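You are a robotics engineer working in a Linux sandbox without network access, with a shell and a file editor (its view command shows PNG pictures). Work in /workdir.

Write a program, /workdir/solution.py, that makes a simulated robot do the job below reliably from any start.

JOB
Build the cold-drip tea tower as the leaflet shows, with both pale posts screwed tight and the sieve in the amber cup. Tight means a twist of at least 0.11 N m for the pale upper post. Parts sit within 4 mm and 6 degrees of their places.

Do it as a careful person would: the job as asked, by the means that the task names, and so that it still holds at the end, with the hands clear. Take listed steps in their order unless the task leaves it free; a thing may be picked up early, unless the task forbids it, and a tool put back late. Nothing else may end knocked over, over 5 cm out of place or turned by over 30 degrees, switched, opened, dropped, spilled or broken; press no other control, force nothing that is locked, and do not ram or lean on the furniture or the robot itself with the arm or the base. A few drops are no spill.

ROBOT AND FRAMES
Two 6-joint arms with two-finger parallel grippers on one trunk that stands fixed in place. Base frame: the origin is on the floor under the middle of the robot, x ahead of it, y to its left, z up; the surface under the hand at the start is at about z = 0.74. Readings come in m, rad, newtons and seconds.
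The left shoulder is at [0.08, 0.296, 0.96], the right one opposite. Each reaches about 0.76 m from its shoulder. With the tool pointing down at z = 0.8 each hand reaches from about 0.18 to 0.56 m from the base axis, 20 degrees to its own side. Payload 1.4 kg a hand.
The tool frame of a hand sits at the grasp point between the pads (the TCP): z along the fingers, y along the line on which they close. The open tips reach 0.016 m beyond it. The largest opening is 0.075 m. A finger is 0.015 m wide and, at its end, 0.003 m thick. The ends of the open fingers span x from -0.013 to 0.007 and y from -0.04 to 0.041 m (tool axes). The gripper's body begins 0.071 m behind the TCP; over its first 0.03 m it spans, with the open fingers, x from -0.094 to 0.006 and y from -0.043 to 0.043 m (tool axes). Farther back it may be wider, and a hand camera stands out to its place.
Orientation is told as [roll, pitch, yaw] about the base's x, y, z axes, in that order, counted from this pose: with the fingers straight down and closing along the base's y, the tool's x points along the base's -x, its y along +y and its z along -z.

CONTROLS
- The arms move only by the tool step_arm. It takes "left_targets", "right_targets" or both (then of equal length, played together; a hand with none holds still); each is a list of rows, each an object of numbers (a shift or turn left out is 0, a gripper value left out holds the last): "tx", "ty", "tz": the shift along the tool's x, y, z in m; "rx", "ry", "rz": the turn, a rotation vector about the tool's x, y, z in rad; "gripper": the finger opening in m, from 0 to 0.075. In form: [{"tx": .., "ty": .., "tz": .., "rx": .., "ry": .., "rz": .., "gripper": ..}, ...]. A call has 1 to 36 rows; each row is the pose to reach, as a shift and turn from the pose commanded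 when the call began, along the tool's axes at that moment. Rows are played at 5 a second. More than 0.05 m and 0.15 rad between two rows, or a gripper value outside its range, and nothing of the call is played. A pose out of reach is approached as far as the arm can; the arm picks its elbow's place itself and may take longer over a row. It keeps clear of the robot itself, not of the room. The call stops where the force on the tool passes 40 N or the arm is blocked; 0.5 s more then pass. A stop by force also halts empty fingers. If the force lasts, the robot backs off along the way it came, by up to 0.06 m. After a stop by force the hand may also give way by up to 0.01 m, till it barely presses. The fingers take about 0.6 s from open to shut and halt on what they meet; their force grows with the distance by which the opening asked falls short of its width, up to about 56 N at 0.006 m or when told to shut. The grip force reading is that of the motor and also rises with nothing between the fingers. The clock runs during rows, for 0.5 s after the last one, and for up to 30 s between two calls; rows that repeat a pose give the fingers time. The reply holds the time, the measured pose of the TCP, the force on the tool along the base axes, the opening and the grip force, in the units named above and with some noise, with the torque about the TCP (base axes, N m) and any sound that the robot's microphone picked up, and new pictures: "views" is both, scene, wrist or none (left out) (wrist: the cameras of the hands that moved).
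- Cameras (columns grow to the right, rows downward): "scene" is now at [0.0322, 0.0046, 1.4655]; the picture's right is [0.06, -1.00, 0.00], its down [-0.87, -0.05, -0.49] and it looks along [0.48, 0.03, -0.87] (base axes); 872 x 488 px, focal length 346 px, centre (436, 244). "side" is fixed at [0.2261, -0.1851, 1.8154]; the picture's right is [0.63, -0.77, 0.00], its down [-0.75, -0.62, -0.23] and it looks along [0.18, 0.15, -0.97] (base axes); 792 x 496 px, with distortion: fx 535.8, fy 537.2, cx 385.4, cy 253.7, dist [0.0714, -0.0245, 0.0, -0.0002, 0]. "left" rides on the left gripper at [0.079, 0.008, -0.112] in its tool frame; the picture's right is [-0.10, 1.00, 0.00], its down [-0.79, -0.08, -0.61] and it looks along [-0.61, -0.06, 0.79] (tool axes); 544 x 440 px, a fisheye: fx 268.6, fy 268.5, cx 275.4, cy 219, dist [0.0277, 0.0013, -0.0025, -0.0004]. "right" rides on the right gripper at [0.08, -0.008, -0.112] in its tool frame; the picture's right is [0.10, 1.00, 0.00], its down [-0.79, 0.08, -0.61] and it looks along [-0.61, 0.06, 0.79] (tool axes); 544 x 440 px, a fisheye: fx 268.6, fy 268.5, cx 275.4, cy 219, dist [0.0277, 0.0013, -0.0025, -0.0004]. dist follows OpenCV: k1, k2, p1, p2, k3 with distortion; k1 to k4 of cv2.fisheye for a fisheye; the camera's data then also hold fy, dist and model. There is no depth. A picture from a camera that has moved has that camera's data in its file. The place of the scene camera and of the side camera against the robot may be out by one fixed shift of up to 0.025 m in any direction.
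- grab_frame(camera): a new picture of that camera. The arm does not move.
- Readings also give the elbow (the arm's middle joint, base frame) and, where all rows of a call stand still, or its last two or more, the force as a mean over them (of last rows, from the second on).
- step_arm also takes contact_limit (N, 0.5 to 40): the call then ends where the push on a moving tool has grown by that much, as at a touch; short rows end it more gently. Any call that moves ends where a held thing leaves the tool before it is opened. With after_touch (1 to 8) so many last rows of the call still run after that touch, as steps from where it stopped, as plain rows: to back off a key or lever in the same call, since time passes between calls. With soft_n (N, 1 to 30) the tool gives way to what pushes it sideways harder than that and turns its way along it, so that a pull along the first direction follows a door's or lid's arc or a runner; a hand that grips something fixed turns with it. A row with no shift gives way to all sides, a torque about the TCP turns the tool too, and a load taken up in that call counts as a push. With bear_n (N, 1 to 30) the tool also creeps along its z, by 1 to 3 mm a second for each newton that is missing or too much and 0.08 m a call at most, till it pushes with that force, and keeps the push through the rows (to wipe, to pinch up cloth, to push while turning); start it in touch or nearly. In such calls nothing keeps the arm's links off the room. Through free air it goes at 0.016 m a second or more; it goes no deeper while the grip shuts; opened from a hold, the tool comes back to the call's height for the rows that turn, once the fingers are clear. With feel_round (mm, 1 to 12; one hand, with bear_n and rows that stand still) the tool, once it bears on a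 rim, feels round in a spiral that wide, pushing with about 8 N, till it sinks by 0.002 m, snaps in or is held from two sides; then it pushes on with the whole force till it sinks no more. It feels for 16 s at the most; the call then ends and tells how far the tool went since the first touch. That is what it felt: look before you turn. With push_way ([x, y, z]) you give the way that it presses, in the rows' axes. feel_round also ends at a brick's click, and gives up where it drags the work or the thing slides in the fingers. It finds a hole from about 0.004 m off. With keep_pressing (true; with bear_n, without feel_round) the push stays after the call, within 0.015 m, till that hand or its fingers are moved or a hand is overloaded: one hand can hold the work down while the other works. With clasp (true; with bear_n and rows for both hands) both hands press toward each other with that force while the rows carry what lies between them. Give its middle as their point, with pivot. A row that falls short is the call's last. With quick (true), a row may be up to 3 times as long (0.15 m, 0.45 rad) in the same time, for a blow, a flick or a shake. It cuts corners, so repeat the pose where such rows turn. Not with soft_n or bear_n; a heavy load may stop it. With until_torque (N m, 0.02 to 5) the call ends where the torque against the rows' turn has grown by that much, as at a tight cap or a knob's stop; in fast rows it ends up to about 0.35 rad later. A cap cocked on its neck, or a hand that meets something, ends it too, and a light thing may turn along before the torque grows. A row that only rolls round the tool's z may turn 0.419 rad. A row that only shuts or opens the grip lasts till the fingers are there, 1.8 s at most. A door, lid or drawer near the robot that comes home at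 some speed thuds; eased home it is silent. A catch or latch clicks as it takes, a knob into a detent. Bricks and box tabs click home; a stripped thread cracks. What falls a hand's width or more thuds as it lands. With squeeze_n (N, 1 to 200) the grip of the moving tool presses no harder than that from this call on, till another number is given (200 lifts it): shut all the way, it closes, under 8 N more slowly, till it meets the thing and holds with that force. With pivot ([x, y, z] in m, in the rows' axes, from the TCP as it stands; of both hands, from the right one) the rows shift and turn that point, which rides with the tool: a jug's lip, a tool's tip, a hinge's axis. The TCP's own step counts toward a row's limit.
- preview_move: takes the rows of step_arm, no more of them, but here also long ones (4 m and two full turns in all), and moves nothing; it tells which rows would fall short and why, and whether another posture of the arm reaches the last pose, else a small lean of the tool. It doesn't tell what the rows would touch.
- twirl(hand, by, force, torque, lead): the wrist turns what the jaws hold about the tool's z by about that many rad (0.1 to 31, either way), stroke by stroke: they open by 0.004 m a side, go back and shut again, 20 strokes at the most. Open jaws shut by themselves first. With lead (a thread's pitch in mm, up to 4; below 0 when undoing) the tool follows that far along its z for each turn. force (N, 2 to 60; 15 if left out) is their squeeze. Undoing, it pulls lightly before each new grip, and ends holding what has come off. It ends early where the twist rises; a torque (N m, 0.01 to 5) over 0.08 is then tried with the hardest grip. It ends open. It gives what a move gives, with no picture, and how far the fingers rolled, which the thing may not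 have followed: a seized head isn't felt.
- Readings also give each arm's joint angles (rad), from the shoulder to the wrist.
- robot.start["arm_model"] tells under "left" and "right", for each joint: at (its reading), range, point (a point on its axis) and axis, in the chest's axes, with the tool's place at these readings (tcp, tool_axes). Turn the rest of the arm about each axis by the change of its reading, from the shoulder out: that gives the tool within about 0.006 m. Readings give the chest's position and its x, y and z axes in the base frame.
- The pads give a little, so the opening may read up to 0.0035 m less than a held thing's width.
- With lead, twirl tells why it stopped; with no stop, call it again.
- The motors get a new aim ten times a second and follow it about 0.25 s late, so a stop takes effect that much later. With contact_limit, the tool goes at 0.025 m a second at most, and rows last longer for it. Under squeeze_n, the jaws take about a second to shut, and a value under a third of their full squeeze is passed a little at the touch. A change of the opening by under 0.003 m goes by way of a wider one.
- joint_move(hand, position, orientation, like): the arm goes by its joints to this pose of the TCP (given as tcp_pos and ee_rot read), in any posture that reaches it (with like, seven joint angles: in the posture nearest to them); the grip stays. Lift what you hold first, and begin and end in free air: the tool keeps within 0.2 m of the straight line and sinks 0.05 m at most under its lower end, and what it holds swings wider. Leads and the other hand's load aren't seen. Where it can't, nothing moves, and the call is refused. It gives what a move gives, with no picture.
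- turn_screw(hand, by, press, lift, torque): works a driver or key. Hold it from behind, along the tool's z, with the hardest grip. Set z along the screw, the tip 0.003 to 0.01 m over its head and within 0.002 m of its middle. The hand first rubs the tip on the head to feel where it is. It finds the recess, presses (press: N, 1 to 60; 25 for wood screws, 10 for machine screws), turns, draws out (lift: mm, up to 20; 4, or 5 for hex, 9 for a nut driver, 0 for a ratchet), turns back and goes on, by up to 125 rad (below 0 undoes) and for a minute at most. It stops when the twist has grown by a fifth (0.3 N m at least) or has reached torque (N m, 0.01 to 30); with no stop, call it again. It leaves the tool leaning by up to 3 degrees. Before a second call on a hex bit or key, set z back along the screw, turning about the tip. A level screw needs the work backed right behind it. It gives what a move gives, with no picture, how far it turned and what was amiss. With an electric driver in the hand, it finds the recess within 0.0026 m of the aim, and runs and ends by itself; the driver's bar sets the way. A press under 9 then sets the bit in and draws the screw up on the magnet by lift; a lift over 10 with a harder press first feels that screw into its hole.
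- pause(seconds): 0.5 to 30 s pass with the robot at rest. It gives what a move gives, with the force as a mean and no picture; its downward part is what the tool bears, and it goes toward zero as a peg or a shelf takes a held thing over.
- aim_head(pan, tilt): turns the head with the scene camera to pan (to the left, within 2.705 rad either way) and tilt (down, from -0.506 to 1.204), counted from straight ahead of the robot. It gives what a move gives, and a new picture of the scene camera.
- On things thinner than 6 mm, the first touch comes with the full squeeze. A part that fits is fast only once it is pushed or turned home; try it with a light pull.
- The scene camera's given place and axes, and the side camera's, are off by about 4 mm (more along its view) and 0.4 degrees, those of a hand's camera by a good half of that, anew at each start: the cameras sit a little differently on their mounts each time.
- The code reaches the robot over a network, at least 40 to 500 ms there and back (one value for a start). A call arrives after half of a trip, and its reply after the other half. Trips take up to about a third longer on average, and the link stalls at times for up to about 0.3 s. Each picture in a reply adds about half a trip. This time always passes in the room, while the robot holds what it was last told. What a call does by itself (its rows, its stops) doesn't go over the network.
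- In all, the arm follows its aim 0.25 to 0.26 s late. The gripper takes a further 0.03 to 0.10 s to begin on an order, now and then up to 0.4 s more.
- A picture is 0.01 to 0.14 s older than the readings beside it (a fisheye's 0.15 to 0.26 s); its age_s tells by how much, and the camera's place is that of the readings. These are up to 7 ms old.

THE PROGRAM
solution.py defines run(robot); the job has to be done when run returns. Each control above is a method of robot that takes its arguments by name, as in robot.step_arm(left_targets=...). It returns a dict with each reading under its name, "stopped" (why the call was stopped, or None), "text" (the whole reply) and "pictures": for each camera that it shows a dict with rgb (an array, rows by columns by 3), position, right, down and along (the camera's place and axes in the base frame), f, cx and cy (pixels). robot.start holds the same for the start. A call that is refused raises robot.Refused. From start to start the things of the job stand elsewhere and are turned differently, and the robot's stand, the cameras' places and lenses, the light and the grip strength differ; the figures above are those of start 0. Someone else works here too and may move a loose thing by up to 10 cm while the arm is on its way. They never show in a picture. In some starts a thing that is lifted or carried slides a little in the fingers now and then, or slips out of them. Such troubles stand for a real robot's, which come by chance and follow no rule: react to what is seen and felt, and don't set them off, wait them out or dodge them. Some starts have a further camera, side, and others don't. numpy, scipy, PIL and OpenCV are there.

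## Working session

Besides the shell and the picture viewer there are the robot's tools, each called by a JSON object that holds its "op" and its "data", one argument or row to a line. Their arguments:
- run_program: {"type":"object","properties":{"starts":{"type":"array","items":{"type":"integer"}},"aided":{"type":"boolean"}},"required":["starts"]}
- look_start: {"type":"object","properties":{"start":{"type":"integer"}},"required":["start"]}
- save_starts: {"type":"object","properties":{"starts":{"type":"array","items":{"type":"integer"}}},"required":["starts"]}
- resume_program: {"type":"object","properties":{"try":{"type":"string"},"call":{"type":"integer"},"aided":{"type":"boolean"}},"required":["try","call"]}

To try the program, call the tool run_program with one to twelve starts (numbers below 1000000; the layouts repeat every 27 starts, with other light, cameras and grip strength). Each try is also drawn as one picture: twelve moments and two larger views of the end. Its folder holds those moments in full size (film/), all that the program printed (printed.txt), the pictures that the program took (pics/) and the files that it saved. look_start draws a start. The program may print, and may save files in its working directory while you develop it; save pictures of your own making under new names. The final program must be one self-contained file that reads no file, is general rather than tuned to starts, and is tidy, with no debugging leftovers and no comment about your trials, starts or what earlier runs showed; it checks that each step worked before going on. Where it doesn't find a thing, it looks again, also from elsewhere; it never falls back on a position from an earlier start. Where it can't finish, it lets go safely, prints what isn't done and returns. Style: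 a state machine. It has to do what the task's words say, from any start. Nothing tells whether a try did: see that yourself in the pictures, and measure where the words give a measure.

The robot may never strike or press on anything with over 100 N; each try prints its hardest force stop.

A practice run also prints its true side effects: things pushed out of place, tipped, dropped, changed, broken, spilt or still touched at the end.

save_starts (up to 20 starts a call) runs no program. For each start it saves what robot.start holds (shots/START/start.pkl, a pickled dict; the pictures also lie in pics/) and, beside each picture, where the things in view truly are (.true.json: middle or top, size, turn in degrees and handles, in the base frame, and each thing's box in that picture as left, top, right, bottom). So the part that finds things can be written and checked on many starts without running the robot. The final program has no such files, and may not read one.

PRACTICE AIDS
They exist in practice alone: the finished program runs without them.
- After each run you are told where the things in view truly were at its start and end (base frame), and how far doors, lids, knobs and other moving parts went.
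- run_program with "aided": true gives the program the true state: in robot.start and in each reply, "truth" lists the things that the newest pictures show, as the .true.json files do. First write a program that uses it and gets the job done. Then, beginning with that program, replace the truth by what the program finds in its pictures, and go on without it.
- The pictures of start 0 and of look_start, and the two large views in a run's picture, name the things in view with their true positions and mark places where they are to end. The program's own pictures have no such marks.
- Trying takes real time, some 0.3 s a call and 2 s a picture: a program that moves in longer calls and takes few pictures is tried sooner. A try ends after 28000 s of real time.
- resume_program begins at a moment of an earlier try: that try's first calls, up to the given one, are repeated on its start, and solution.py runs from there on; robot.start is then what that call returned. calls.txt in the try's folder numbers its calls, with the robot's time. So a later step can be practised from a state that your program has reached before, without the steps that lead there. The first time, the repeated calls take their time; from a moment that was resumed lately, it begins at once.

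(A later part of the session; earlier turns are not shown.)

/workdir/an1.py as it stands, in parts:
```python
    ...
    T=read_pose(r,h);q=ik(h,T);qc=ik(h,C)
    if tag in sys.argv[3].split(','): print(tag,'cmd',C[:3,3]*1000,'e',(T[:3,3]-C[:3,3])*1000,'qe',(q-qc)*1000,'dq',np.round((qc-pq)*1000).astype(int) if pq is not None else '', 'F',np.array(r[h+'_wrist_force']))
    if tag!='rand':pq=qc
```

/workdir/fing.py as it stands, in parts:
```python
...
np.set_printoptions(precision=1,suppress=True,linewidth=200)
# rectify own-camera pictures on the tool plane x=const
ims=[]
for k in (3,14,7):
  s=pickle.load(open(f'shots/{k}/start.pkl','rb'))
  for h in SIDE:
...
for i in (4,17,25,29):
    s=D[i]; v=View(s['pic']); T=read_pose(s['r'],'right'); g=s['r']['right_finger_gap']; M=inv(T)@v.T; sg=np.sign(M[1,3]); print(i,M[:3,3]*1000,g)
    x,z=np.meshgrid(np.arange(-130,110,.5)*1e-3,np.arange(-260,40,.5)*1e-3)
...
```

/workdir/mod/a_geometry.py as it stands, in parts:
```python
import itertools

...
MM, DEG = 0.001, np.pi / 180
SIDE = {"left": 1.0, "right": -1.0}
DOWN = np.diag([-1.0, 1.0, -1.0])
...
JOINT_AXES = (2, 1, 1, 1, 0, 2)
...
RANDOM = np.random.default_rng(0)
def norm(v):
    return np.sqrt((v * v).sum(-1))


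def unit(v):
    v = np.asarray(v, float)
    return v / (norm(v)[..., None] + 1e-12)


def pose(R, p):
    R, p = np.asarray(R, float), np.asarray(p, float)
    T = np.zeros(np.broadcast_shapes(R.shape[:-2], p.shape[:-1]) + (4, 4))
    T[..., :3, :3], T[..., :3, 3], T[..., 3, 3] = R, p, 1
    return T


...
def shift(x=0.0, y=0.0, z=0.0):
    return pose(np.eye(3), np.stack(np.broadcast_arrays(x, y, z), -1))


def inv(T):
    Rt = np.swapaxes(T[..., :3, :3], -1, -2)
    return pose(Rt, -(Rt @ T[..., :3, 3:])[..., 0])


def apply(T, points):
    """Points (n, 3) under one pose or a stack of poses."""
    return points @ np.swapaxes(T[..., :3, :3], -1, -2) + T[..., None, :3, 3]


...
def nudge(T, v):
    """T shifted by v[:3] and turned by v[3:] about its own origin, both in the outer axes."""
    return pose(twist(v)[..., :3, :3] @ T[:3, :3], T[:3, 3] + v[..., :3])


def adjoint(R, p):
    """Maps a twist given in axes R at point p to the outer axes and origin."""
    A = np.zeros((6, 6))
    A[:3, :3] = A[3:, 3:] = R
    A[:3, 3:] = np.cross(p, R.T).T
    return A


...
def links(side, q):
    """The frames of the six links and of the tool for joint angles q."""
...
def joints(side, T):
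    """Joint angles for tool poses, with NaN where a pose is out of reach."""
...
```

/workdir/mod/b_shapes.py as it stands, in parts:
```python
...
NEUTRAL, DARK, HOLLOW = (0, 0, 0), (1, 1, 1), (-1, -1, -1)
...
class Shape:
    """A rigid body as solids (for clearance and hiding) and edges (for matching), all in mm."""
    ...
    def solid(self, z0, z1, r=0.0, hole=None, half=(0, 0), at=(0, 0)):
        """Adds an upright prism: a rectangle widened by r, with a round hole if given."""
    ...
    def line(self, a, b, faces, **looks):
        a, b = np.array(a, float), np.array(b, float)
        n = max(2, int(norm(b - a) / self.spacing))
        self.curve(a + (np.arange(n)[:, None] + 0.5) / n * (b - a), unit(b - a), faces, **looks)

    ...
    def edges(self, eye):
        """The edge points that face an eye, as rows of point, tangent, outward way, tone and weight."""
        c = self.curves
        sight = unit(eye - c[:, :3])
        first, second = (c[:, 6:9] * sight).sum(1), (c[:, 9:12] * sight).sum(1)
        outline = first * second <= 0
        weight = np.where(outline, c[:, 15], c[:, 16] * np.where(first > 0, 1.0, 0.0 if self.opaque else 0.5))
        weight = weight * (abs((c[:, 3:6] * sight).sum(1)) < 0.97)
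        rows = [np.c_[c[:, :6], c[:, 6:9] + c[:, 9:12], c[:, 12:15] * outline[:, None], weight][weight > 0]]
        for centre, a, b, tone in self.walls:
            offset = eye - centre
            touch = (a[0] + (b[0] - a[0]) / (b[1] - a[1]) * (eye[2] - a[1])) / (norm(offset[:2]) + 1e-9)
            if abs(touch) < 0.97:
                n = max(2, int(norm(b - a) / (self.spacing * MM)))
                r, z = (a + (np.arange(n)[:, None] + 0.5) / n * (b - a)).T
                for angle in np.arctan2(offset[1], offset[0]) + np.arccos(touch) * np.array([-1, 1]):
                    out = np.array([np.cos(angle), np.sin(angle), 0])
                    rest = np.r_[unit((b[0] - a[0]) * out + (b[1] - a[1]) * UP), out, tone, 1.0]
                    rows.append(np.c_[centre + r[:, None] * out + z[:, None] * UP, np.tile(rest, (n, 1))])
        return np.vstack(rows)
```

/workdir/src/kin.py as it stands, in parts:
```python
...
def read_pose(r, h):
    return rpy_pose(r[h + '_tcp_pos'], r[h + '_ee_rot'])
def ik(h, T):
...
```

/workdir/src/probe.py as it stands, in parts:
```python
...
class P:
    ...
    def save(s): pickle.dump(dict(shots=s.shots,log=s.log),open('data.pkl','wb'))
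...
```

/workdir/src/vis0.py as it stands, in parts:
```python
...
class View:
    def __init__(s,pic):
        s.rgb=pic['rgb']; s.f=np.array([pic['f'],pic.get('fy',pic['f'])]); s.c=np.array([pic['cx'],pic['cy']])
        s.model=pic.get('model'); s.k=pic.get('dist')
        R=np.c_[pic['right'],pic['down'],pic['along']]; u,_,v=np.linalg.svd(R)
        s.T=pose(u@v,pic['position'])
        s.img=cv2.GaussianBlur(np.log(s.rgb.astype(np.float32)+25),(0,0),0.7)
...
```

View /workdir/tmp/m.png

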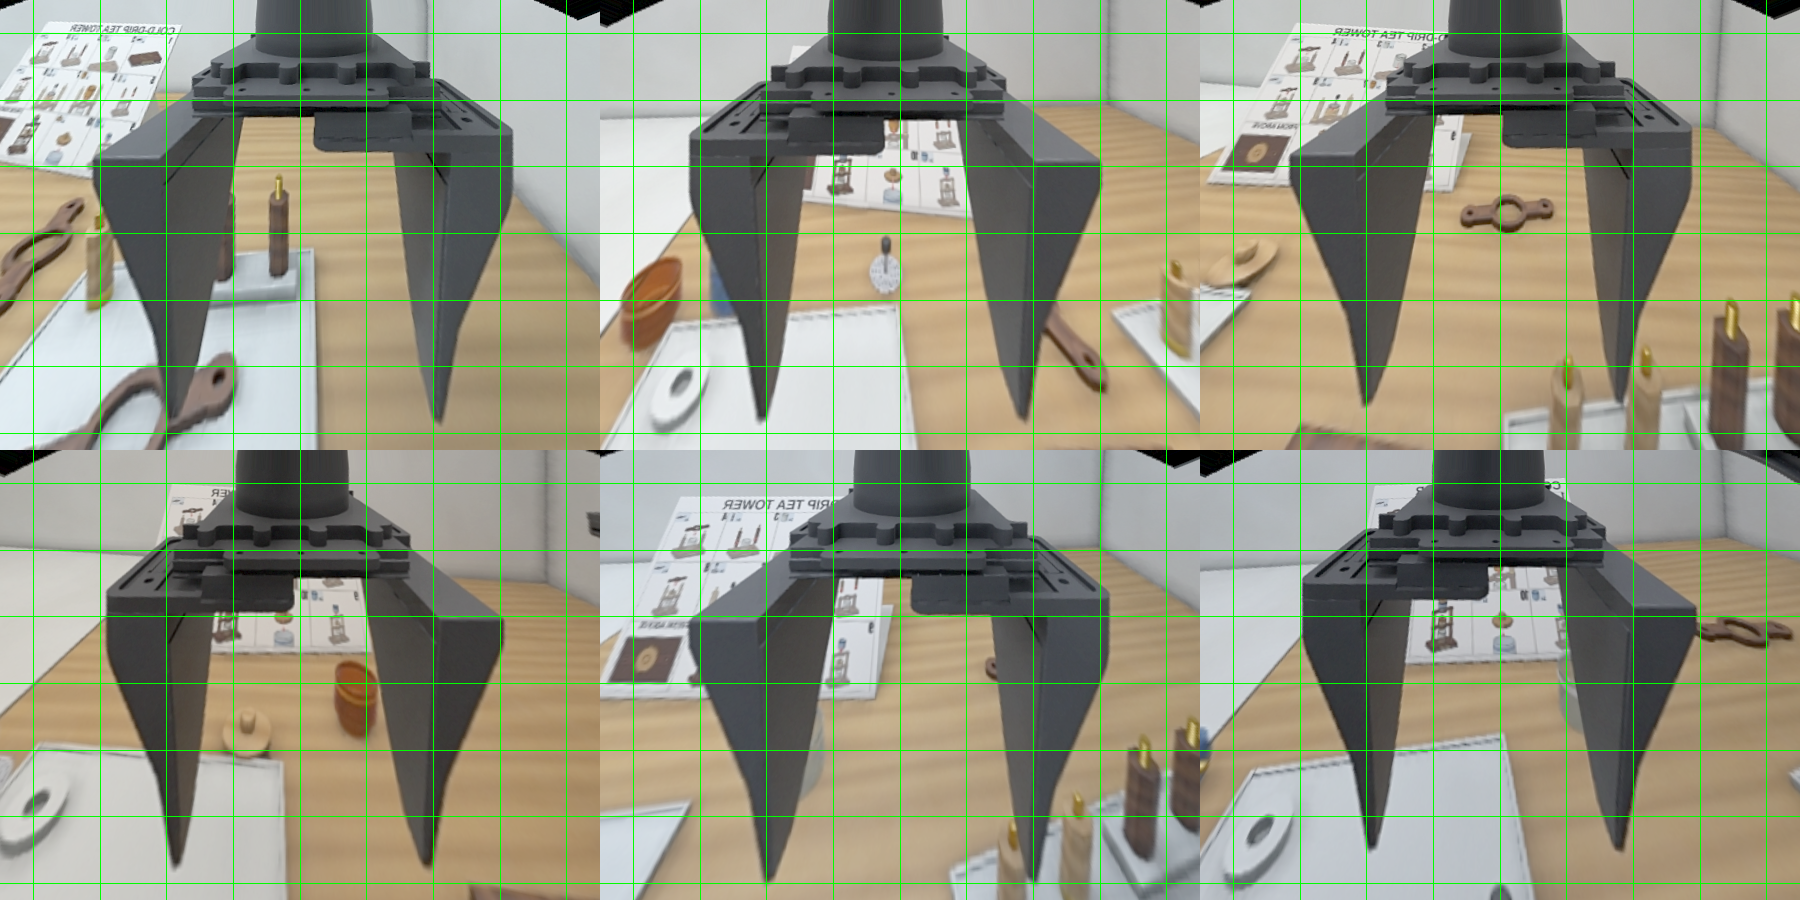

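View /workdir/tmp/m2.png

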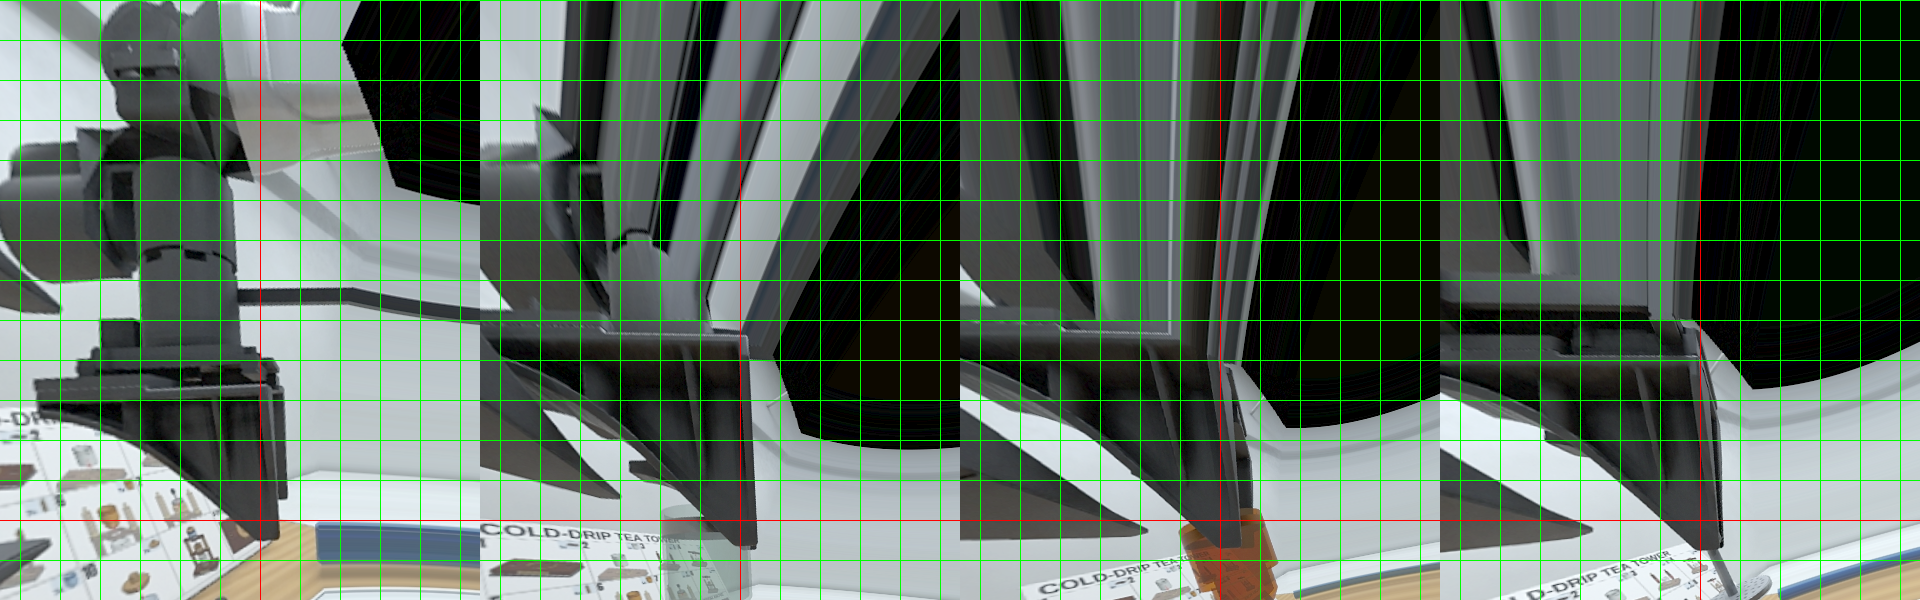

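```bash
cd /workdir; ls runs/006_*/cams.pkl; python3 an4.py runs/006_start3 runs/006_start5 runs/006_start12 runs/006_start17 2>&1 | grep -A1 -E " (1|3) cost" | cut -c1-200
```

```text
runs/006_start17/cams.pkl
runs/006_start3/cams.pkl
runs/006_start5/cams.pkl
_start3 left 22 1 cost 129 tcp [0.82 0.87 0.72] rot [0.24 0.35 0.16] off [ 0.53 -0.94 -0.74 -0.30  0.39 -1.91] 
      comp [ 0.08  0.33 -0.02  0.22 -0.00] he [-1.46 -3.31  3.82] [-0.69  0.10  0.18] bl 
--
_start3 left 22 3 cost 126 tcp [0.81 0.86 0.73] rot [0.23 0.35 0.15] off [ 0.54 -1.03 -0.63 -0.16  0.40 -1.92] 
      comp [ 0.10  0.30  0.18 -0.33 -0.00] he [-1.50 -3.83  4.25] [-0.77  0.11  0.20] bl [-0.00 -0.04 -0.02 -0.06  0.20  0.00]
--
_start3 right 22 1 cost 143 tcp [1.65 1.86 1.03] rot [0.54 0.38 0.18] off [-1.66 -0.99 -0.57  0.92  0.70  3.81] 
      comp [ 0.06  0.24  0.53  1.88 -0.00] he [ 4.35 -4.80  4.53] [-0.89 -0.23 -0.71] bl 
--
_start3 right 22 3 cost 139 tcp [1.57 1.87 0.96] rot [0.55 0.38 0.18] off [-1.57 -0.70 -0.93  0.91  0.73  3.75] 
      comp [ 0.05  0.29  0.22  1.47 -0.00] he [ 4.15 -4.56  4.49] [-0.90 -0.24 -0.77] bl [-0.00 -0.03 -0.04  0.15  0.14  0.00]
--
_start5 left 22 1 cost 157 tcp [1.63 0.61 0.82] rot [0.24 0.55 0.22] off [-0.82 -1.36  0.45 -1.63  0.88 -1.43] 
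      comp [ 0.12 -0.09  1.04  1.93  0.00] he [-0.18 -1.63  0.70] [-0.39  0.05  0.07] bl 
--
_start5 left 22 3 cost 153 tcp [1.65 0.61 0.85] rot [0.23 0.54 0.21] off [-0.85 -1.33  0.27 -1.44  0.90 -1.42] 
      comp [ 0.13 -0.08  1.16  1.03 -0.00] he [-0.11 -1.96  1.12] [-0.47  0.07  0.09] bl [ 0.00 -0.05  0.01 -0.09  0.29  0.00]
--
_start5 right 22 1 cost 128 tcp [1.53 0.83 0.86] rot [0.30 0.33 0.14] off [-0.18  0.15  1.13 -1.59 -0.40 -3.89] 
      comp [ 0.02 -0.03 -0.22 -0.55 -0.00] he [ 2.72  2.18 -1.56] [ 0.25 -0.06 -0.11] bl 
--
_start5 right 22 3 cost 128 tcp [1.52 0.83 0.87] rot [0.30 0.33 0.14] off [-0.16  0.19  1.14 -1.73 -0.40 -3.91] 
      comp [ 0.02 -0.04 -0.25 -0.26  0.00] he [ 2.76  2.29 -1.62] [ 0.26 -0.06 -0.11] bl [ 0.00  0.01  0.04  0.13 -0.08  0.00]
```

```bash
cd /workdir; python3 - <<'E'
import re
p='mod/b_shapes.py'; s=open(p).read()
s=s.replace('''        """The edge points that face an eye, as rows of point, tangent, outward way, tone and weight."""''','''        """The edge points that face an eye: rows of point, tangent, outward way, tone, weight, is outline."""''')
s=s.replace("c[:, 12:15] * outline[:, None], weight][weight > 0]]","c[:, 12:15] * outline[:, None], weight, outline]]")
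s=s.replace("out, tone, 1.0]","out, tone, 1.0, 1.0]")
s=s.replace("        return np.vstack(rows)\n","        rows = np.vstack(rows)\n        return rows[rows[:, 12] > 0]\n")
s+='''

class Finger(Shape):
    """A finger in the tool's axes, with its pad at y = 0 and its back toward +y."""

    ALONG = np.array([-71, -55, -40, -20, -12, 0, 15]) * MM
    REAR = np.array([-94, -90, -62, -36, -27, -16, -5]) * MM
    BACK = np.array([25, 25, 20, 12, 8.5, 5.5, 2.5]) * MM
    FRONT = 0.007

    def __init__(self):
        super().__init__(DARK)
        self.solid(-71, 15, half=(50.5, 12.5), at=(-43.5, 12.5))

    def distance(self, points):
        x, y, z = points[..., 0], points[..., 1], points[..., 2]
        return np.max([x - self.FRONT, 0.7 * (np.interp(z, self.ALONG, self.REAR) - x), -y,
                       y - np.interp(z, self.ALONG, self.BACK), z - self.ALONG[-1], self.ALONG[0] - z], 0)

    def balls(self):
        """Spheres (centre and radius) that fill the finger."""
        balls = []
        for z in np.array([13, 9, 4, -2, -9, -17, -26, -37, -49, -61]) * MM:
            r = max(np.interp(z, self.ALONG, self.BACK) / 2, 2 * MM)
            front, rear = self.FRONT - r, np.interp(z, self.ALONG, self.REAR) + r
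            balls += [(x, r, z, r) for x in np.linspace(rear, front, int((front - rear) / (r + 5 * MM)) + 2)]
        return np.array(balls)


FINGER = Finger()
FINGER_BALLS = FINGER.balls()
# Spheres on the arm, by the index of the frame that carries them (6 is the tool).
ARM_BALLS = {
    1: [(0, 0, z, 48) for z in (70, 140, 200, 264)],
    2: [(x, 0, 60, 44) for x in (0, 60, 120, 180, 245)],
    3: [(0, 0, -35, 38), (0, 0, -74, 38), (55, 0, -74, 38)],
    6: [(x, y, -84, 17) for x in (-78, -55, -32, -9) for y in (-30, 0, 30)]
       + [(-44, 0, -108, 33), (-44, 0, -136, 33), (5, 0, -112, 10), (28, 0, -112, 10), (52, 0, -112, 10)],
}
CAMERA_BALL = (86, 8, -120, 26)
'''
open(p,'w').write(s)
E
cat > mod/c_belief.py <<'E'
from b_shapes import *

# ---------------------------------------------------------------- what the program believes


class Belief:
    """A joint Gaussian over the corrections of all things, hands and cameras."""

    def __init__(self):
        self.mean, self.cov = np.zeros(0), np.zeros((0, 0))

    def add(self, sigmas):
        n, k = len(self.mean), len(sigmas)
        self.mean, self.cov = np.pad(self.mean, (0, k)), np.pad(self.cov, (0, k))
        self.reset(slice(n, n + k), np.diag(np.square(sigmas)))
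        return slice(n, n + k)

    def reset(self, slot, cov):
        self.mean[slot], self.cov[slot], self.cov[:, slot] = 0, 0, 0
        self.cov[slot, slot] = cov

    def fade(self, slot, keep, sigmas):
        """Lets a part of the state drift toward zero mean and these sigmas."""
        self.mean[slot] *= keep
        self.cov[slot] *= keep[:, None]
        self.cov[:, slot] *= keep
        self.cov[slot, slot] += np.diag((1 - keep ** 2) * sigmas ** 2)


def spread(across, height, tilt, yaw):
    """The covariance of a pose that is unsure by these mm and degrees."""
    return np.diag(np.square([across * MM, across * MM, height * MM, tilt * DEG, tilt * DEG, yaw * DEG]) + 1e-12)


class Body:
    """A rigid thing or a camera: a pose in its parent's frame (or the room's) with an unsure correction."""

    def __init__(self, belief, name, shape=None):
        self.belief, self.name, self.shape = belief, name, shape
        self.slot = belief.add(np.zeros(6))
        self.base, self.parent = None, None

    def put(self, T, cov, parent=None):
        """Sets the pose in the room, with its covariance in the parent's axes."""
        self.base, self.parent = (inv(parent.world()) @ T if parent else T), parent
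        self.belief.reset(self.slot, cov)
        return self

    def loosen(self, cov):
        self.belief.cov[self.slot, self.slot] += cov

    def local(self):
        return nudge(self.base, self.belief.mean[self.slot])

    def world(self):
        return self.parent.world() @ self.local() if self.parent else self.local()

    def motion(self):
        """How the body's twist in the room depends on the state."""
        A = self.parent.motion() if self.parent else np.zeros((6, len(self.belief.mean)))
        A[:, self.slot] += adjoint(self.parent.world()[:3, :3] if self.parent else np.eye(3), self.world()[:3, 3])
        return A


class Hand:
    """An arm's readings and how its true joints differ from them: by offsets, by sag and by play."""

    OFFSET = np.array([1.2, 1.0, 1.0, 1.5, 1.5, 3.5]) * DEG
    SAG, SAG_SIGMA = np.array([0.07, 0.15, 0.3]) * DEG, np.array([0.04, 0.12, 0.4]) * DEG
    PLAY = np.array([0.15, 0.12, 0.15, 0.4, 0.4, 0.25]) * DEG
    MASSES = ((1, (0, 0, 0.132), 1.47), (2, (0.12, 0, 0.05), 0.98), (3, (0, 0, -0.05), 0.47),
              (4, (0, 0, -0.02), 0.4), (5, (0, 0, -0.08), 0.7))

    def __init__(self, belief, side, reply):
        self.belief, self.side, self.held = belief, side, None
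        self.offset, self.sag, self.play = belief.add(self.OFFSET), belief.add(self.SAG_SIGMA), belief.add(self.PLAY)
        self.note(reply)
        self.seen_at = self.q
        mount = inv(self.read) @ picture_pose(reply["pictures"][side])
        self.camera = Body(belief, side).put(self.world() @ mount, spread(2.5, 2.5, 0.3, 0.3), self)

    def note(self, reply):
        rotation = Rotation.from_euler("xyz", reply[self.side + "_ee_rot"]).as_matrix()
        self.read = pose(rotation @ DOWN, reply[self.side + "_tcp_pos"])
        self.q = joints(self.side, self.read)
        self.gap = reply[self.side + "_finger_gap"]
        self.force = np.array(reply[self.side + "_wrist_force"])

    def drift(self):
        """The play in the joints changes as they move."""
        self.belief.fade(self.play, 0.97 * np.exp(-abs(self.q - self.seen_at) / 0.1), self.PLAY)
        self.seen_at = self.q

    def loads(self, q):
        """The torques of the arm's weight on its three pitching joints."""
        frames = links(self.side, q)
        torques = np.zeros(q.shape[:-1] + (3,))
        for j, (k, centre, mass) in itertools.product((1, 2, 3), self.MASSES):
            if k >= j:
                lever = apply(frames[k], np.array([centre]))[..., 0, :] - frames[j][..., :3, 3]
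                torques[..., j - 1] += 9.81 * mass * (lever * frames[0][..., :3, 0]).sum(-1)
        return torques

    def error(self, q):
        mean = self.belief.mean
        error = np.zeros(q.shape) + mean[self.offset] + mean[self.play]
        error[..., 1:4] += (self.SAG + mean[self.sag]) * self.loads(q)
        return error

    def true_q(self):
        return self.q + self.error(self.q)

    def world(self):
        return links(self.side, self.true_q())[-1]

    def reading(self, q):
        """The joint readings at which the true joints are at q."""
        return q - self.error(q - self.error(q))

    def motion(self):
        frames = links(self.side, self.true_q())
        axes = np.array([frame[:3, axis] for frame, axis in zip(frames, JOINT_AXES)])
        J = np.c_[np.cross([frame[:3, 3] for frame in frames[:6]], axes), axes].T
        A = np.zeros((6, len(self.belief.mean)))
        A[:, self.offset], A[:, self.play], A[:, self.sag] = J, J, J[:, 1:4] * self.loads(self.q)
        return A

    def finger_poses(self):
        T = self.world()
        return [T @ np.diag([1.0, k, 1.0, 1.0]) @ shift(y=self.gap / 2) for k in (1, -1)]

    def balls(self, q, gap=None):
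        """Centres and radii of spheres on the arm at true joints q; the fingers' too if a gap is given."""
        frames = links(self.side, q)
        groups = [(k, np.array(balls) * MM) for k, balls in ARM_BALLS.items()]
        groups.append((6, np.array([CAMERA_BALL]) * [1, SIDE[self.side], 1, 1] * MM))
        if gap is not None:
            groups += [(6, (FINGER_BALLS + [0, gap / 2, 0, 0]) * [1, k, 1, 1]) for k in (1, -1)]
        return (np.concatenate([apply(frames[k], balls[:, :3]) for k, balls in groups], -2),
                np.concatenate([balls[:, 3] for _, balls in groups]))


def picture_pose(picture):
    u, _, v = np.linalg.svd(np.c_[picture["right"], picture["down"], picture["along"]])
    return pose(u @ v, picture["position"])
E
cat > mod/d_vision.py <<'E'
from c_belief import *

# ---------------------------------------------------------------- matching shapes to pictures


class View:
    """A picture with the camera that took it."""

    def __init__(self, picture, camera):
        self.camera, self.rgb = camera, picture["rgb"]
        self.focal = np.array([picture["f"], picture.get("fy", picture["f"])])
        self.centre = np.array([picture["cx"], picture["cy"]])
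        self.fisheye = picture["dist"] if picture.get("model") == "fisheye" else None
        self.image = cv2.GaussianBlur(self.rgb.astype(np.float32), (0, 0), 0.6)
        lit = cv2.morphologyEx((self.rgb.max(2) > 12).astype(np.uint8), cv2.MORPH_CLOSE, np.ones((9, 9)))
        self.valid = cv2.erode(lit, np.ones((7, 7)), borderValue=0)

    def pixels(self, points):
        """Where points, given in the camera's frame, show in the picture."""
        if self.fisheye is None:
            return points[..., :2] / np.maximum(points[..., 2:], 1e-3) * self.focal + self.centre
        r = norm(points[..., :2]) + 1e-12
        angle = np.minimum(np.arctan2(r, points[..., 2]), 1.6)
        bent = angle * np.polyval([*self.fisheye[::-1], 1], angle * angle)
        return points[..., :2] * (bent / r)[..., None] * self.focal + self.centre

    def sample(self, image, pixels, how=cv2.INTER_LINEAR):
        grid = pixels.reshape(len(pixels), -1, 2).astype(np.float32)
        return cv2.remap(image, grid, None, how).reshape(pixels.shape[:-1] + image.shape[2:])

    def shows(self, pixels):
        return self.sample(self.valid, pixels, cv2.INTER_NEAREST) > 0

    def evidence(self, low, high, tone):
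        """For sixteen outward directions, how much each pixel of a window looks like an edge."""
        window = self.image[low[1]:high[1], low[0]:high[0]]
        level = 8 * (cv2.blur(window.mean(2), (5, 5))[..., None] + 30)
        across, down = (cv2.Sobel(window, cv2.CV_32F, k, 1 - k) / level for k in (1, 0))
        angles = np.arange(8, dtype=np.float32)[:, None, None, None] * np.float32(np.pi / 8)
        slopes = np.cos(angles) * across + np.sin(angles) * down
        size = norm(slopes)
        size = np.maximum(size - np.roll(size, 4, 0), 0)
        size = size / (size + 0.04)
        agrees = np.sign(slopes @ tone.astype(np.float32))
        maps = np.concatenate([size * (0.7 + 0.3 * agrees), size * (0.7 - 0.3 * agrees), size, size])
        return np.array([cv2.GaussianBlur(m, (0, 0), 1.0) - 0.6 * cv2.blur(m, (13, 13)) for m in maps])


def blocked(shape, T, points, eye, margin):
    """Which lines of sight from an eye to points pass through a shape at pose T."""
    points, eye = apply(inv(T), points), apply(inv(T), eye[None])
    way, length = unit(eye - points) + 1e-9, norm(eye - points)
    a, b = (shape.low - 2 * MM - points) / way, (shape.high + 2 * MM - points) / way
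    near, far = np.maximum(np.minimum(a, b).max(1), 2 * MM), np.minimum(np.maximum(a, b).min(1), length)
    hit = near < far
    if hit.any():
        steps = np.linspace(near[hit], far[hit], int(min(60, (far - near).max() / (2 * MM) + 2)), axis=1)
        clear = shape.distance(points[hit, None] + steps[..., None] * way[hit, None])
        hit[hit] = (clear < np.minimum(margin, 0.1 * steps - 0.8 * MM)).any(1)
    return hit


def hidden(points, eye, screens, balls):
    """Which points an eye can't see behind screens (shape, pose, margin) or spheres (centres, radii)."""
    centres, radii = balls
    outside = norm(centres - eye) > radii + 0.02
    centres, radii = centres[outside] - eye, radii[outside]
    way = unit(points - eye)
    depth = np.clip(way @ centres.T, 0, norm(points - eye)[:, None])
    out = (norm(depth[..., None] * way[:, None] - centres) < radii).any(1)
    for shape, T, margin in screens:
        if not out.all():
            out[~out] = blocked(shape, T, points[~out], eye, margin)
    return out


class Match:
    """A shape's edges laid over a view; finds the small move of the shape that fits them best.

    A move is a shift and a turn about the shape's origin, in the room's axes, relative to the camera.
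    """

    def __init__(self, view, shape, T, screens, balls):
        self.view, self.camera = view, view.camera.world()
        eye = self.camera[:3, 3]
        rows = shape.edges(apply(inv(T), eye[None])[0])
        apart = shape.spacing * MM * view.focal[0] / norm(apply(T, shape.middle[None])[0] - eye)
        rows = rows[::max(1, int(2.5 / apart))]
        points = apply(T, rows[:, :3])
        seen = view.shows(view.pixels(apply(inv(self.camera), points)))
        own = [(shape, T, -0.4 * MM)] if shape.opaque else []
        seen[seen] = ~hidden(points[seen], eye, own + screens, balls)
        self.rows, self.share = rows[seen], rows[seen, 12].sum() / rows[:, 12].sum()
        self.weight, self.tone, self.outline = self.rows[:, 12], self.rows[:, 9:12], self.rows[:, 13]
        self.usable = self.weight.sum() > 8
        self.start = T

    def layout(self, move):
        """Pixels, outward normals and the pixels' derivatives by a further move."""
        T = nudge(self.start, move)
        to_camera = inv(self.camera)
        points = apply(to_camera @ T, self.rows[:, :3])
        pixels = self.view.pixels(points)
        slope = (self.view.pixels(points[:, None] + 1e-5 * to_camera[:3, :3].T) - pixels[:, None]) / 1e-5
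        slope = np.swapaxes(slope, 1, 2)
        lever, tangent, outward = (self.rows[:, k:k + 3] @ T[:3, :3].T for k in (0, 3, 6))
        normal = unit((slope @ tangent[..., None])[:, ::-1, 0] * [-1, 1])
        normal *= np.where(((slope @ outward[..., None])[..., 0] * normal).sum(1) < 0, -1, 1)[:, None]
        return pixels, normal, np.concatenate([slope, np.cross(lever[:, None], slope)], 2)

    def search(self, cov, count=3):
        """The most promising moves within a covariance, by sampling."""
        pixels, normal, J = self.layout(np.zeros(6))
        across = (normal[..., None] * J).sum(1)
        stiffness = across.T @ across / len(across)
        extent = np.sqrt(np.abs(np.linalg.eigvals(cov @ stiffness)))
        if extent.max() < 0.6:
            return [np.zeros(6)]
        pick = RANDOM.permutation(len(pixels))[:110]
        pixels, normal, J, weight = pixels[pick], normal[pick], J[pick], self.weight[pick]
        border = 3.5 * np.sqrt(((J @ cov) * J).sum(2).max()) + 8
        low = np.maximum(pixels.min(0) - border, 0).astype(int)
        high = np.minimum(pixels.max(0) + border, self.view.valid.shape[::-1]).astype(int)
        tone = unit(self.tone.sum(0))
        maps = self.view.evidence(low, high, tone)
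        layer = np.round(np.arctan2(normal[:, 1], normal[:, 0]) / (np.pi / 8)).astype(int) % 16
        layer += 16 * (self.tone[pick] @ tone < 0.7)
        precision = np.linalg.inv(cov)

        def score(moves):
            at = (moves @ J.reshape(-1, 6).T).reshape(len(moves), -1, 2) + (pixels - low + 0.5)
            at = np.clip(at.astype(int), 0, high - low - 1)
            fit = maps[layer, at[..., 1], at[..., 0]] @ weight / weight.sum()
            return 120 * fit - 0.5 * ((moves @ precision) * moves).sum(1)

        def draw(cov, n):
            return RANDOM.standard_normal((n, 6)) @ np.linalg.cholesky(cov).T

        moves = draw(1.7 * cov, int(np.clip(25 * np.prod(1 + extent / 1.2), 300, 15000)))
        for step in (1.5, 1.0, 0.6, 0.4):
            best = moves[np.argsort(-score(moves))[:60]]
            jitter = np.linalg.inv(2 * precision + stiffness / step ** 2)
            moves = np.vstack([best, np.repeat(best, 10, 0) + draw(jitter, 600)])
        moves, chosen = moves[np.argsort(-score(moves))[:200]], []
        while len(moves) and len(chosen) < count:
            chosen.append(moves[0])
            moves = moves[(((moves - moves[0]) @ stiffness) * (moves - moves[0])).sum(1) > 1.5 ** 2]
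        return chosen

    def offsets(self, pixels, normal, reach):
        """How far along each normal the picture's edge lies, and how clear it is."""
        steps = np.arange(-reach - 1.5, reach + 1.6, 0.5)
        sideways = np.array([-1.0, 0.0, 1.0])[:, None] * normal[:, None, None, ::-1] * [-1, 1]
        grid = pixels[:, None, None] + steps[:, None, None] * normal[:, None, None] + sideways
        profile = self.view.sample(self.view.image, grid).mean(2)
        slope = profile[:, 2:] - profile[:, :-2]
        size = norm(slope)
        clear = size / (profile[:, 1:-1].mean(2) + 30)
        clear = np.clip((clear - 0.012) / (clear + 0.04), 0, 1)
        clear *= np.where((slope * self.tone[:, None]).sum(2) < 0, 0.5, 1)
        peak = (size[:, 1:-1] >= size[:, :-2]) & (size[:, 1:-1] > size[:, 2:])
        merit = peak * clear[:, 1:-1] * np.exp(-0.5 * (steps[2:-2] / (0.7 * reach)) ** 2)
        i, k = np.arange(len(pixels)), merit.argmax(1) + 1
        a, b, c = size[i, k - 1], size[i, k], size[i, k + 1]
        offset = steps[k + 1] + np.clip(0.25 * (a - c) / np.minimum(a - 2 * b + c, -1e-6), -0.5, 0.5)
        return offset, clear[i, k] * (merit.max(1) > 0)

    def refine(self, move, cov):
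        """Settles a move on the edges; gives it with its information, its gradient and the share that fits."""
        precision = np.linalg.inv(cov)
        for reach, scale in ((3.0, 1.6), (2.0, 1.0), (1.5, 0.7), (1.5, 0.6)):
            pixels, normal, J = self.layout(move)
            offset, clear = self.offsets(pixels, normal, reach)
            J = np.c_[(normal[..., None] * J).sum(1), self.outline]
            step = np.zeros(7)
            for _ in range(3):
                fits = 1 / (1 + ((offset - J @ step) / scale) ** 2) ** 2
                w = self.weight * clear * fits / 0.35 ** 2 / (1 + self.weight.sum() / 60)
                H, g = J.T @ (w[:, None] * J), J.T @ (w * offset)
                H[6, 6] += 1 / 0.25 ** 2
                step = np.linalg.solve(H + np.pad(precision, (0, 1)), g - np.r_[precision @ move, 0])
            move = move + step[:6]
        g = g[:6] - H[:6, 6] * g[6] / H[6, 6]
        H = H[:6, :6] - np.outer(H[:6, 6], H[:6, 6]) / H[6, 6]
        found = np.minimum(2 * clear, 1) * np.exp(-0.5 * ((offset - J @ step) / 0.6) ** 2)
        return Fit(move, H, g + H @ (move - step[:6]), found @ self.weight / self.weight.sum(),
                   move @ precision @ move, pixels, found)

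    def best(self, cov):
        cov = cov + 1e-12 * np.eye(6)
        fits = [self.refine(move, cov) for move in [np.zeros(6)] + self.search(cov)]
        return max(fits, key=lambda fit: 80 * fit.quality - 0.5 * fit.surprise)


Fit = collections.namedtuple("Fit", "move information pull quality surprise pixels found")
E
sed -i 's/^import itertools$/import collections\nimport itertools/' mod/a_geometry.py
```

```text
(no output)
```

```bash
cd /workdir; cat >> mod/d_vision.py <<'E'
GOOD_FIT = 0.5


class Scene:
    """The things, hands and cameras of the room, kept in line with the pictures."""

    def __init__(self, start):
        self.belief = Belief()
        self.hands = {side: Hand(self.belief, side, start) for side in SIDE}
        self.head = Body(self.belief, "scene").put(picture_pose(start["pictures"]["scene"]), spread(14, 14, 0.5, 0.5))
        self.things = []

    def add(self, name, shape):
        self.things.append(Body(self.belief, name, shape))
        return self.things[-1]

    def placed(self):
        return [thing for thing in self.things if thing.base is not None]

    def covers(self, but=None):
        """What can hide a thing: screens (shape, pose, margin) and spheres."""
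        screens = [(t.shape, t.world(), 0.5 * MM) for t in self.placed() if t is not but and t.shape.opaque]
        screens += [(FINGER, T, 1.5 * MM) for hand in self.hands.values() for T in hand.finger_poses()]
        balls = [hand.balls(hand.true_q()) for hand in self.hands.values()]
        return screens, [np.concatenate(part) for part in zip(*balls)]

    def observe(self, views, things, covers=None):
        """Corrects the belief by these things' edges in these views; gives the fit of each pair in sight."""
        belief = self.belief
        mean, cov = belief.mean.copy(), belief.cov.copy()
        factors, fits = {}, {}
        for _, thing, view in itertools.product(range(2), things, views):
            T = thing.world()
            match = Match(view, thing.shape, T, *(covers or self.covers(thing)))
            if not match.usable:
                continue
            A = adjoint(np.eye(3), -T[:3, 3]) @ (thing.motion() - view.camera.motion())
            fit = fits[thing, view] = match.best(A @ belief.cov @ A.T * (4 if (thing, view) in factors else 1))
            factors.pop((thing, view), None)
            if fit.quality > GOOD_FIT:
                information = A.T @ fit.information @ A
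                factors[thing, view] = information, A.T @ fit.pull + information @ (belief.mean - mean)
            information = sum((f[0] for f in factors.values()), np.zeros_like(cov))
            posterior = np.linalg.solve(np.eye(len(mean)) + cov @ information, cov)
            belief.cov = (posterior + posterior.T) / 2
            belief.mean = mean + belief.cov @ sum((f[1] for f in factors.values()), np.zeros_like(mean))
        return fits
E
cat > dev.py <<'E'
# development helpers
import sys; sys.path.insert(0,'/workdir/mod')
from d_vision import *
import pickle,time,json
from PIL import Image
np.set_printoptions(precision=2,suppress=True,linewidth=200)
def overlay(view,fits,scale=2,crop=None,size=None,label='',gamma=.75):
    im=cv2.resize((255*(view.rgb/255.)**gamma).astype(np.uint8),None,fx=scale,fy=scale,interpolation=cv2.INTER_CUBIC)
    for f in fits:
        for u,g in zip(f.pixels,f.found):
            if np.all(np.abs(u)<2000): cv2.circle(im,tuple(np.round(((u+.5)*scale-.5)*16).astype(int)),13,(0,255,0) if g>.4 else (255,0,255),-1,cv2.LINE_AA,4)
    if size is not None and fits:
        c=(fits[0].pixels.min(0)+fits[0].pixels.max(0))/2 if crop is None else np.array(crop)
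        im=cv2.getRectSubPix(im,(int(size[0]*scale),int(size[1]*scale)),tuple(map(float,np.round(c*scale)+.5)))
    if view.fisheye is not None: im=np.ascontiguousarray(im[::-1,::-1])
    cv2.putText(im,label,(3,13),0,.45,(255,255,0),1,cv2.LINE_AA)
    return im
def tile(ims,cols,out='/workdir/tmp/m.png'):
    h=max(i.shape[0] for i in ims);w=max(i.shape[1] for i in ims)
    W=np.zeros((h*((len(ims)+cols-1)//cols),w*cols,3),np.uint8)
    for k,i in enumerate(ims): W[(k//cols)*h:(k//cols)*h+i.shape[0],(k%cols)*w:(k%cols)*w+i.shape[1]]=i
    Image.fromarray(W).save(out)
def param_terms(match,fit,make,par,free):
    """normal equations over (move6, params) for one match"""
    eye=apply(inv(match.start),match.camera[None,:3,3])[0]
    base=make(**par).edges(eye); idx=np.array([np.argmin(np.abs(base[:,:9]-r[:9]).sum(1)) for r in match.rows])
    px,n,J=match.layout(fit.move); off,clear=match.offsets(px,n,2.0); T=nudge(match.start,fit.move)
    Jn=(n[...,None]*J).sum(1); cols=[]
    for k in free:
        for e in (1e-4,-1e-4):
            rows=cached(make,par,k,e).edges(eye)
            if len(rows)==len(base) and np.abs(rows[:,:3]-base[:,:3]).max()<1e-5: break
        cols.append(((((rows[idx,:3]-base[idx,:3])@T[:3,:3].T)*Jn[:,:3]).sum(1)/e) if len(rows)==len(base) else np.zeros(len(idx)))
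    Jf=np.column_stack([Jn]+cols); w=match.weight*clear/(1+(off/1.0)**2)**2/.35**2/(1+match.weight.sum()/60)
    return Jf.T@(w[:,None]*Jf),Jf.T@(w*(off+Jn@fit.move))
_c={}
def cached(make,par,k,e):
    key=(make,tuple(par.items()),k,e)
    if key not in _c:
        if len(_c)>300: _c.clear()
        _c[key]=make(**{**par,k:par[k]+e})
    return _c[key]
E
cat > fing2.py <<'E'
from dev import *
def make(b0,b1,b2,b3,c0,c1,c2,c3,zt):
    s=Shape(DARK).solid(-71,15,half=(50,12),at=(-43,12)); s.opaque=False
    P=[(6,b0,-48),(6,b1,-30),(6,b2,-13),(6,b3,12)]
    for a,b in zip(P,P[1:]): s.line(a,b,((1,0,0),(-1,.01,0)))
    P=[(-55,c0,-35),(-36,c1,-20),(-16,c2,0),(-6.5,c3,13)]
    for a,b in zip(P,P[1:]): s.line(a,b,((0,-1,0),(0,.99,0)))
    s.line((6,.8,zt),(6,1.7,zt),((1,0,0),(0,0,1)),outline=2)
    return s
par=dict(b0=23.1,b1=16.1,b2=9.1,b3=3.1,c0=1.01,c1=.51,c2=0.01,c3=0.01,zt=15.01); free=list(par)
S=[]
for k in range(27):
    st=pickle.load(open(f'shots/{k}/start.pkl','rb')); S.append(st)
NONE=([],[np.zeros((0,3)),np.zeros(0)])
for it in range(5):
    Hs=np.eye(len(free))/2**2; gs=np.zeros(len(free)); ims=[]; M=[];Q=[]; t0=time.time()
    for k,st in enumerate(S):
        sc=Scene(st); shape=make(**par)
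        for h,hand in sc.hands.items():
            hand.gap=.075; v=View(st['pictures'][h],hand.camera); P0=sc.belief.cov[hand.camera.slot,hand.camera.slot].copy()
            F=[Body(sc.belief,'f',shape).put(T,spread(0,0,0,0),hand) for T in hand.finger_poses()]
            fits=sc.observe([v],F,NONE); x=sc.belief.mean[hand.camera.slot]; M.append(x*[1e3,1e3,1e3,57,57,57]); Q.append([f.quality for f in fits.values()])
            H=np.zeros((6+len(free),)*2); g=np.zeros(6+len(free)); H[:6,:6]=np.linalg.inv(P0); g[:6]=-H[:6,:6]@x
            for f in F:
                m=Match(v,shape,f.world(),*NONE); h_,g_=param_terms(m,fits[f,v]._replace(move=np.zeros(6)),make,par,free)
                A=(adjoint(np.eye(3),-f.world()[:3,3])@(f.motion()-hand.camera.motion()))[:,hand.camera.slot]
                B=np.eye(6+len(free)); B[:6,:6]=A; H+=B.T@h_@B; g+=B.T@g_
            K=H[6:,:6]@np.linalg.inv(H[:6,:6]); Hs+=H[6:,6:]-K@H[:6,6:]; gs+=g[6:]-K@g[:6]
            if k in(0,2,3,9): ims.append(overlay(v,list(fits.values()),2,(275,250),(270,150)))
    d=np.linalg.solve(Hs,gs)
    for k,e in zip(free,d): par[k]+=e
    print(time.time()-t0,{k:round(float(v),2) for k,v in par.items()},'mean',np.mean(M,0),'sd',np.std(M,0),np.min(Q),np.mean(Q))
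print(np.sqrt(np.diag(sc.belief.cov[hand.camera.slot,hand.camera.slot]))*[1e3,1e3,1e3,57,57,57])
tile(ims,3)
E
python3 fing2.py
```

```text
4.511085033416748 {'b0': 21.72, 'b1': 14.24, 'b2': 7.09, 'b3': 2.45, 'c0': 0.22, 'c1': 0.95, 'c2': -0.47, 'c3': -0.15, 'zt': 13.3} mean [ 0.56  0.27 -0.87 -0.1  -0.16 -0.01] sd [2.1  1.54 2.38 0.16 0.19 0.12] 0.5408144869973275 0.6309328739156645
4.297550916671753 {'b0': 21.51, 'b1': 14.01, 'b2': 6.89, 'b3': 2.39, 'c0': 0.1, 'c1': 0.94, 'c2': -0.74, 'c3': -0.28, 'zt': 13.59} mean [-0.94  0.28 -0.32 -0.08 -0.18 -0.02] sd [1.95 1.44 2.39 0.15 0.13 0.11] 0.7012010173706854 0.817923525359891
4.203201532363892 {'b0': 21.48, 'b1': 13.99, 'b2': 6.84, 'b3': 2.34, 'c0': 0.3, 'c1': 0.9, 'c2': -0.84, 'c3': -0.36, 'zt': 13.71} mean [-1.56  0.27  0.13 -0.08 -0.02 -0.03] sd [1.93 1.41 2.38 0.14 0.13 0.12] 0.7274186805170186 0.829517529662033
4.203695774078369 {'b0': 21.5, 'b1': 14.02, 'b2': 6.87, 'b3': 2.36, 'c0': 0.81, 'c1': 0.92, 'c2': -0.84, 'c3': -0.36, 'zt': 13.75} mean [-1.71  0.27  0.45 -0.08 -0.01 -0.03] sd [1.92 1.4  2.38 0.14 0.13 0.12] 0.744492247318229 0.8325165047845354
4.138911724090576 {'b0': 21.57, 'b1': 14.08, 'b2': 6.93, 'b3': 2.43, 'c0': 1.61, 'c1': 0.98, 'c2': -0.77, 'c3': -0.29, 'zt': 13.74} mean [-1.69  0.27  0.44 -0.08 -0.01 -0.03] sd [1.92 1.41 2.38 0.14 0.13 0.12] 0.7504103750371686 0.8383461120982783
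[0.2  0.51 0.33 0.13 0.11 0.17]
```

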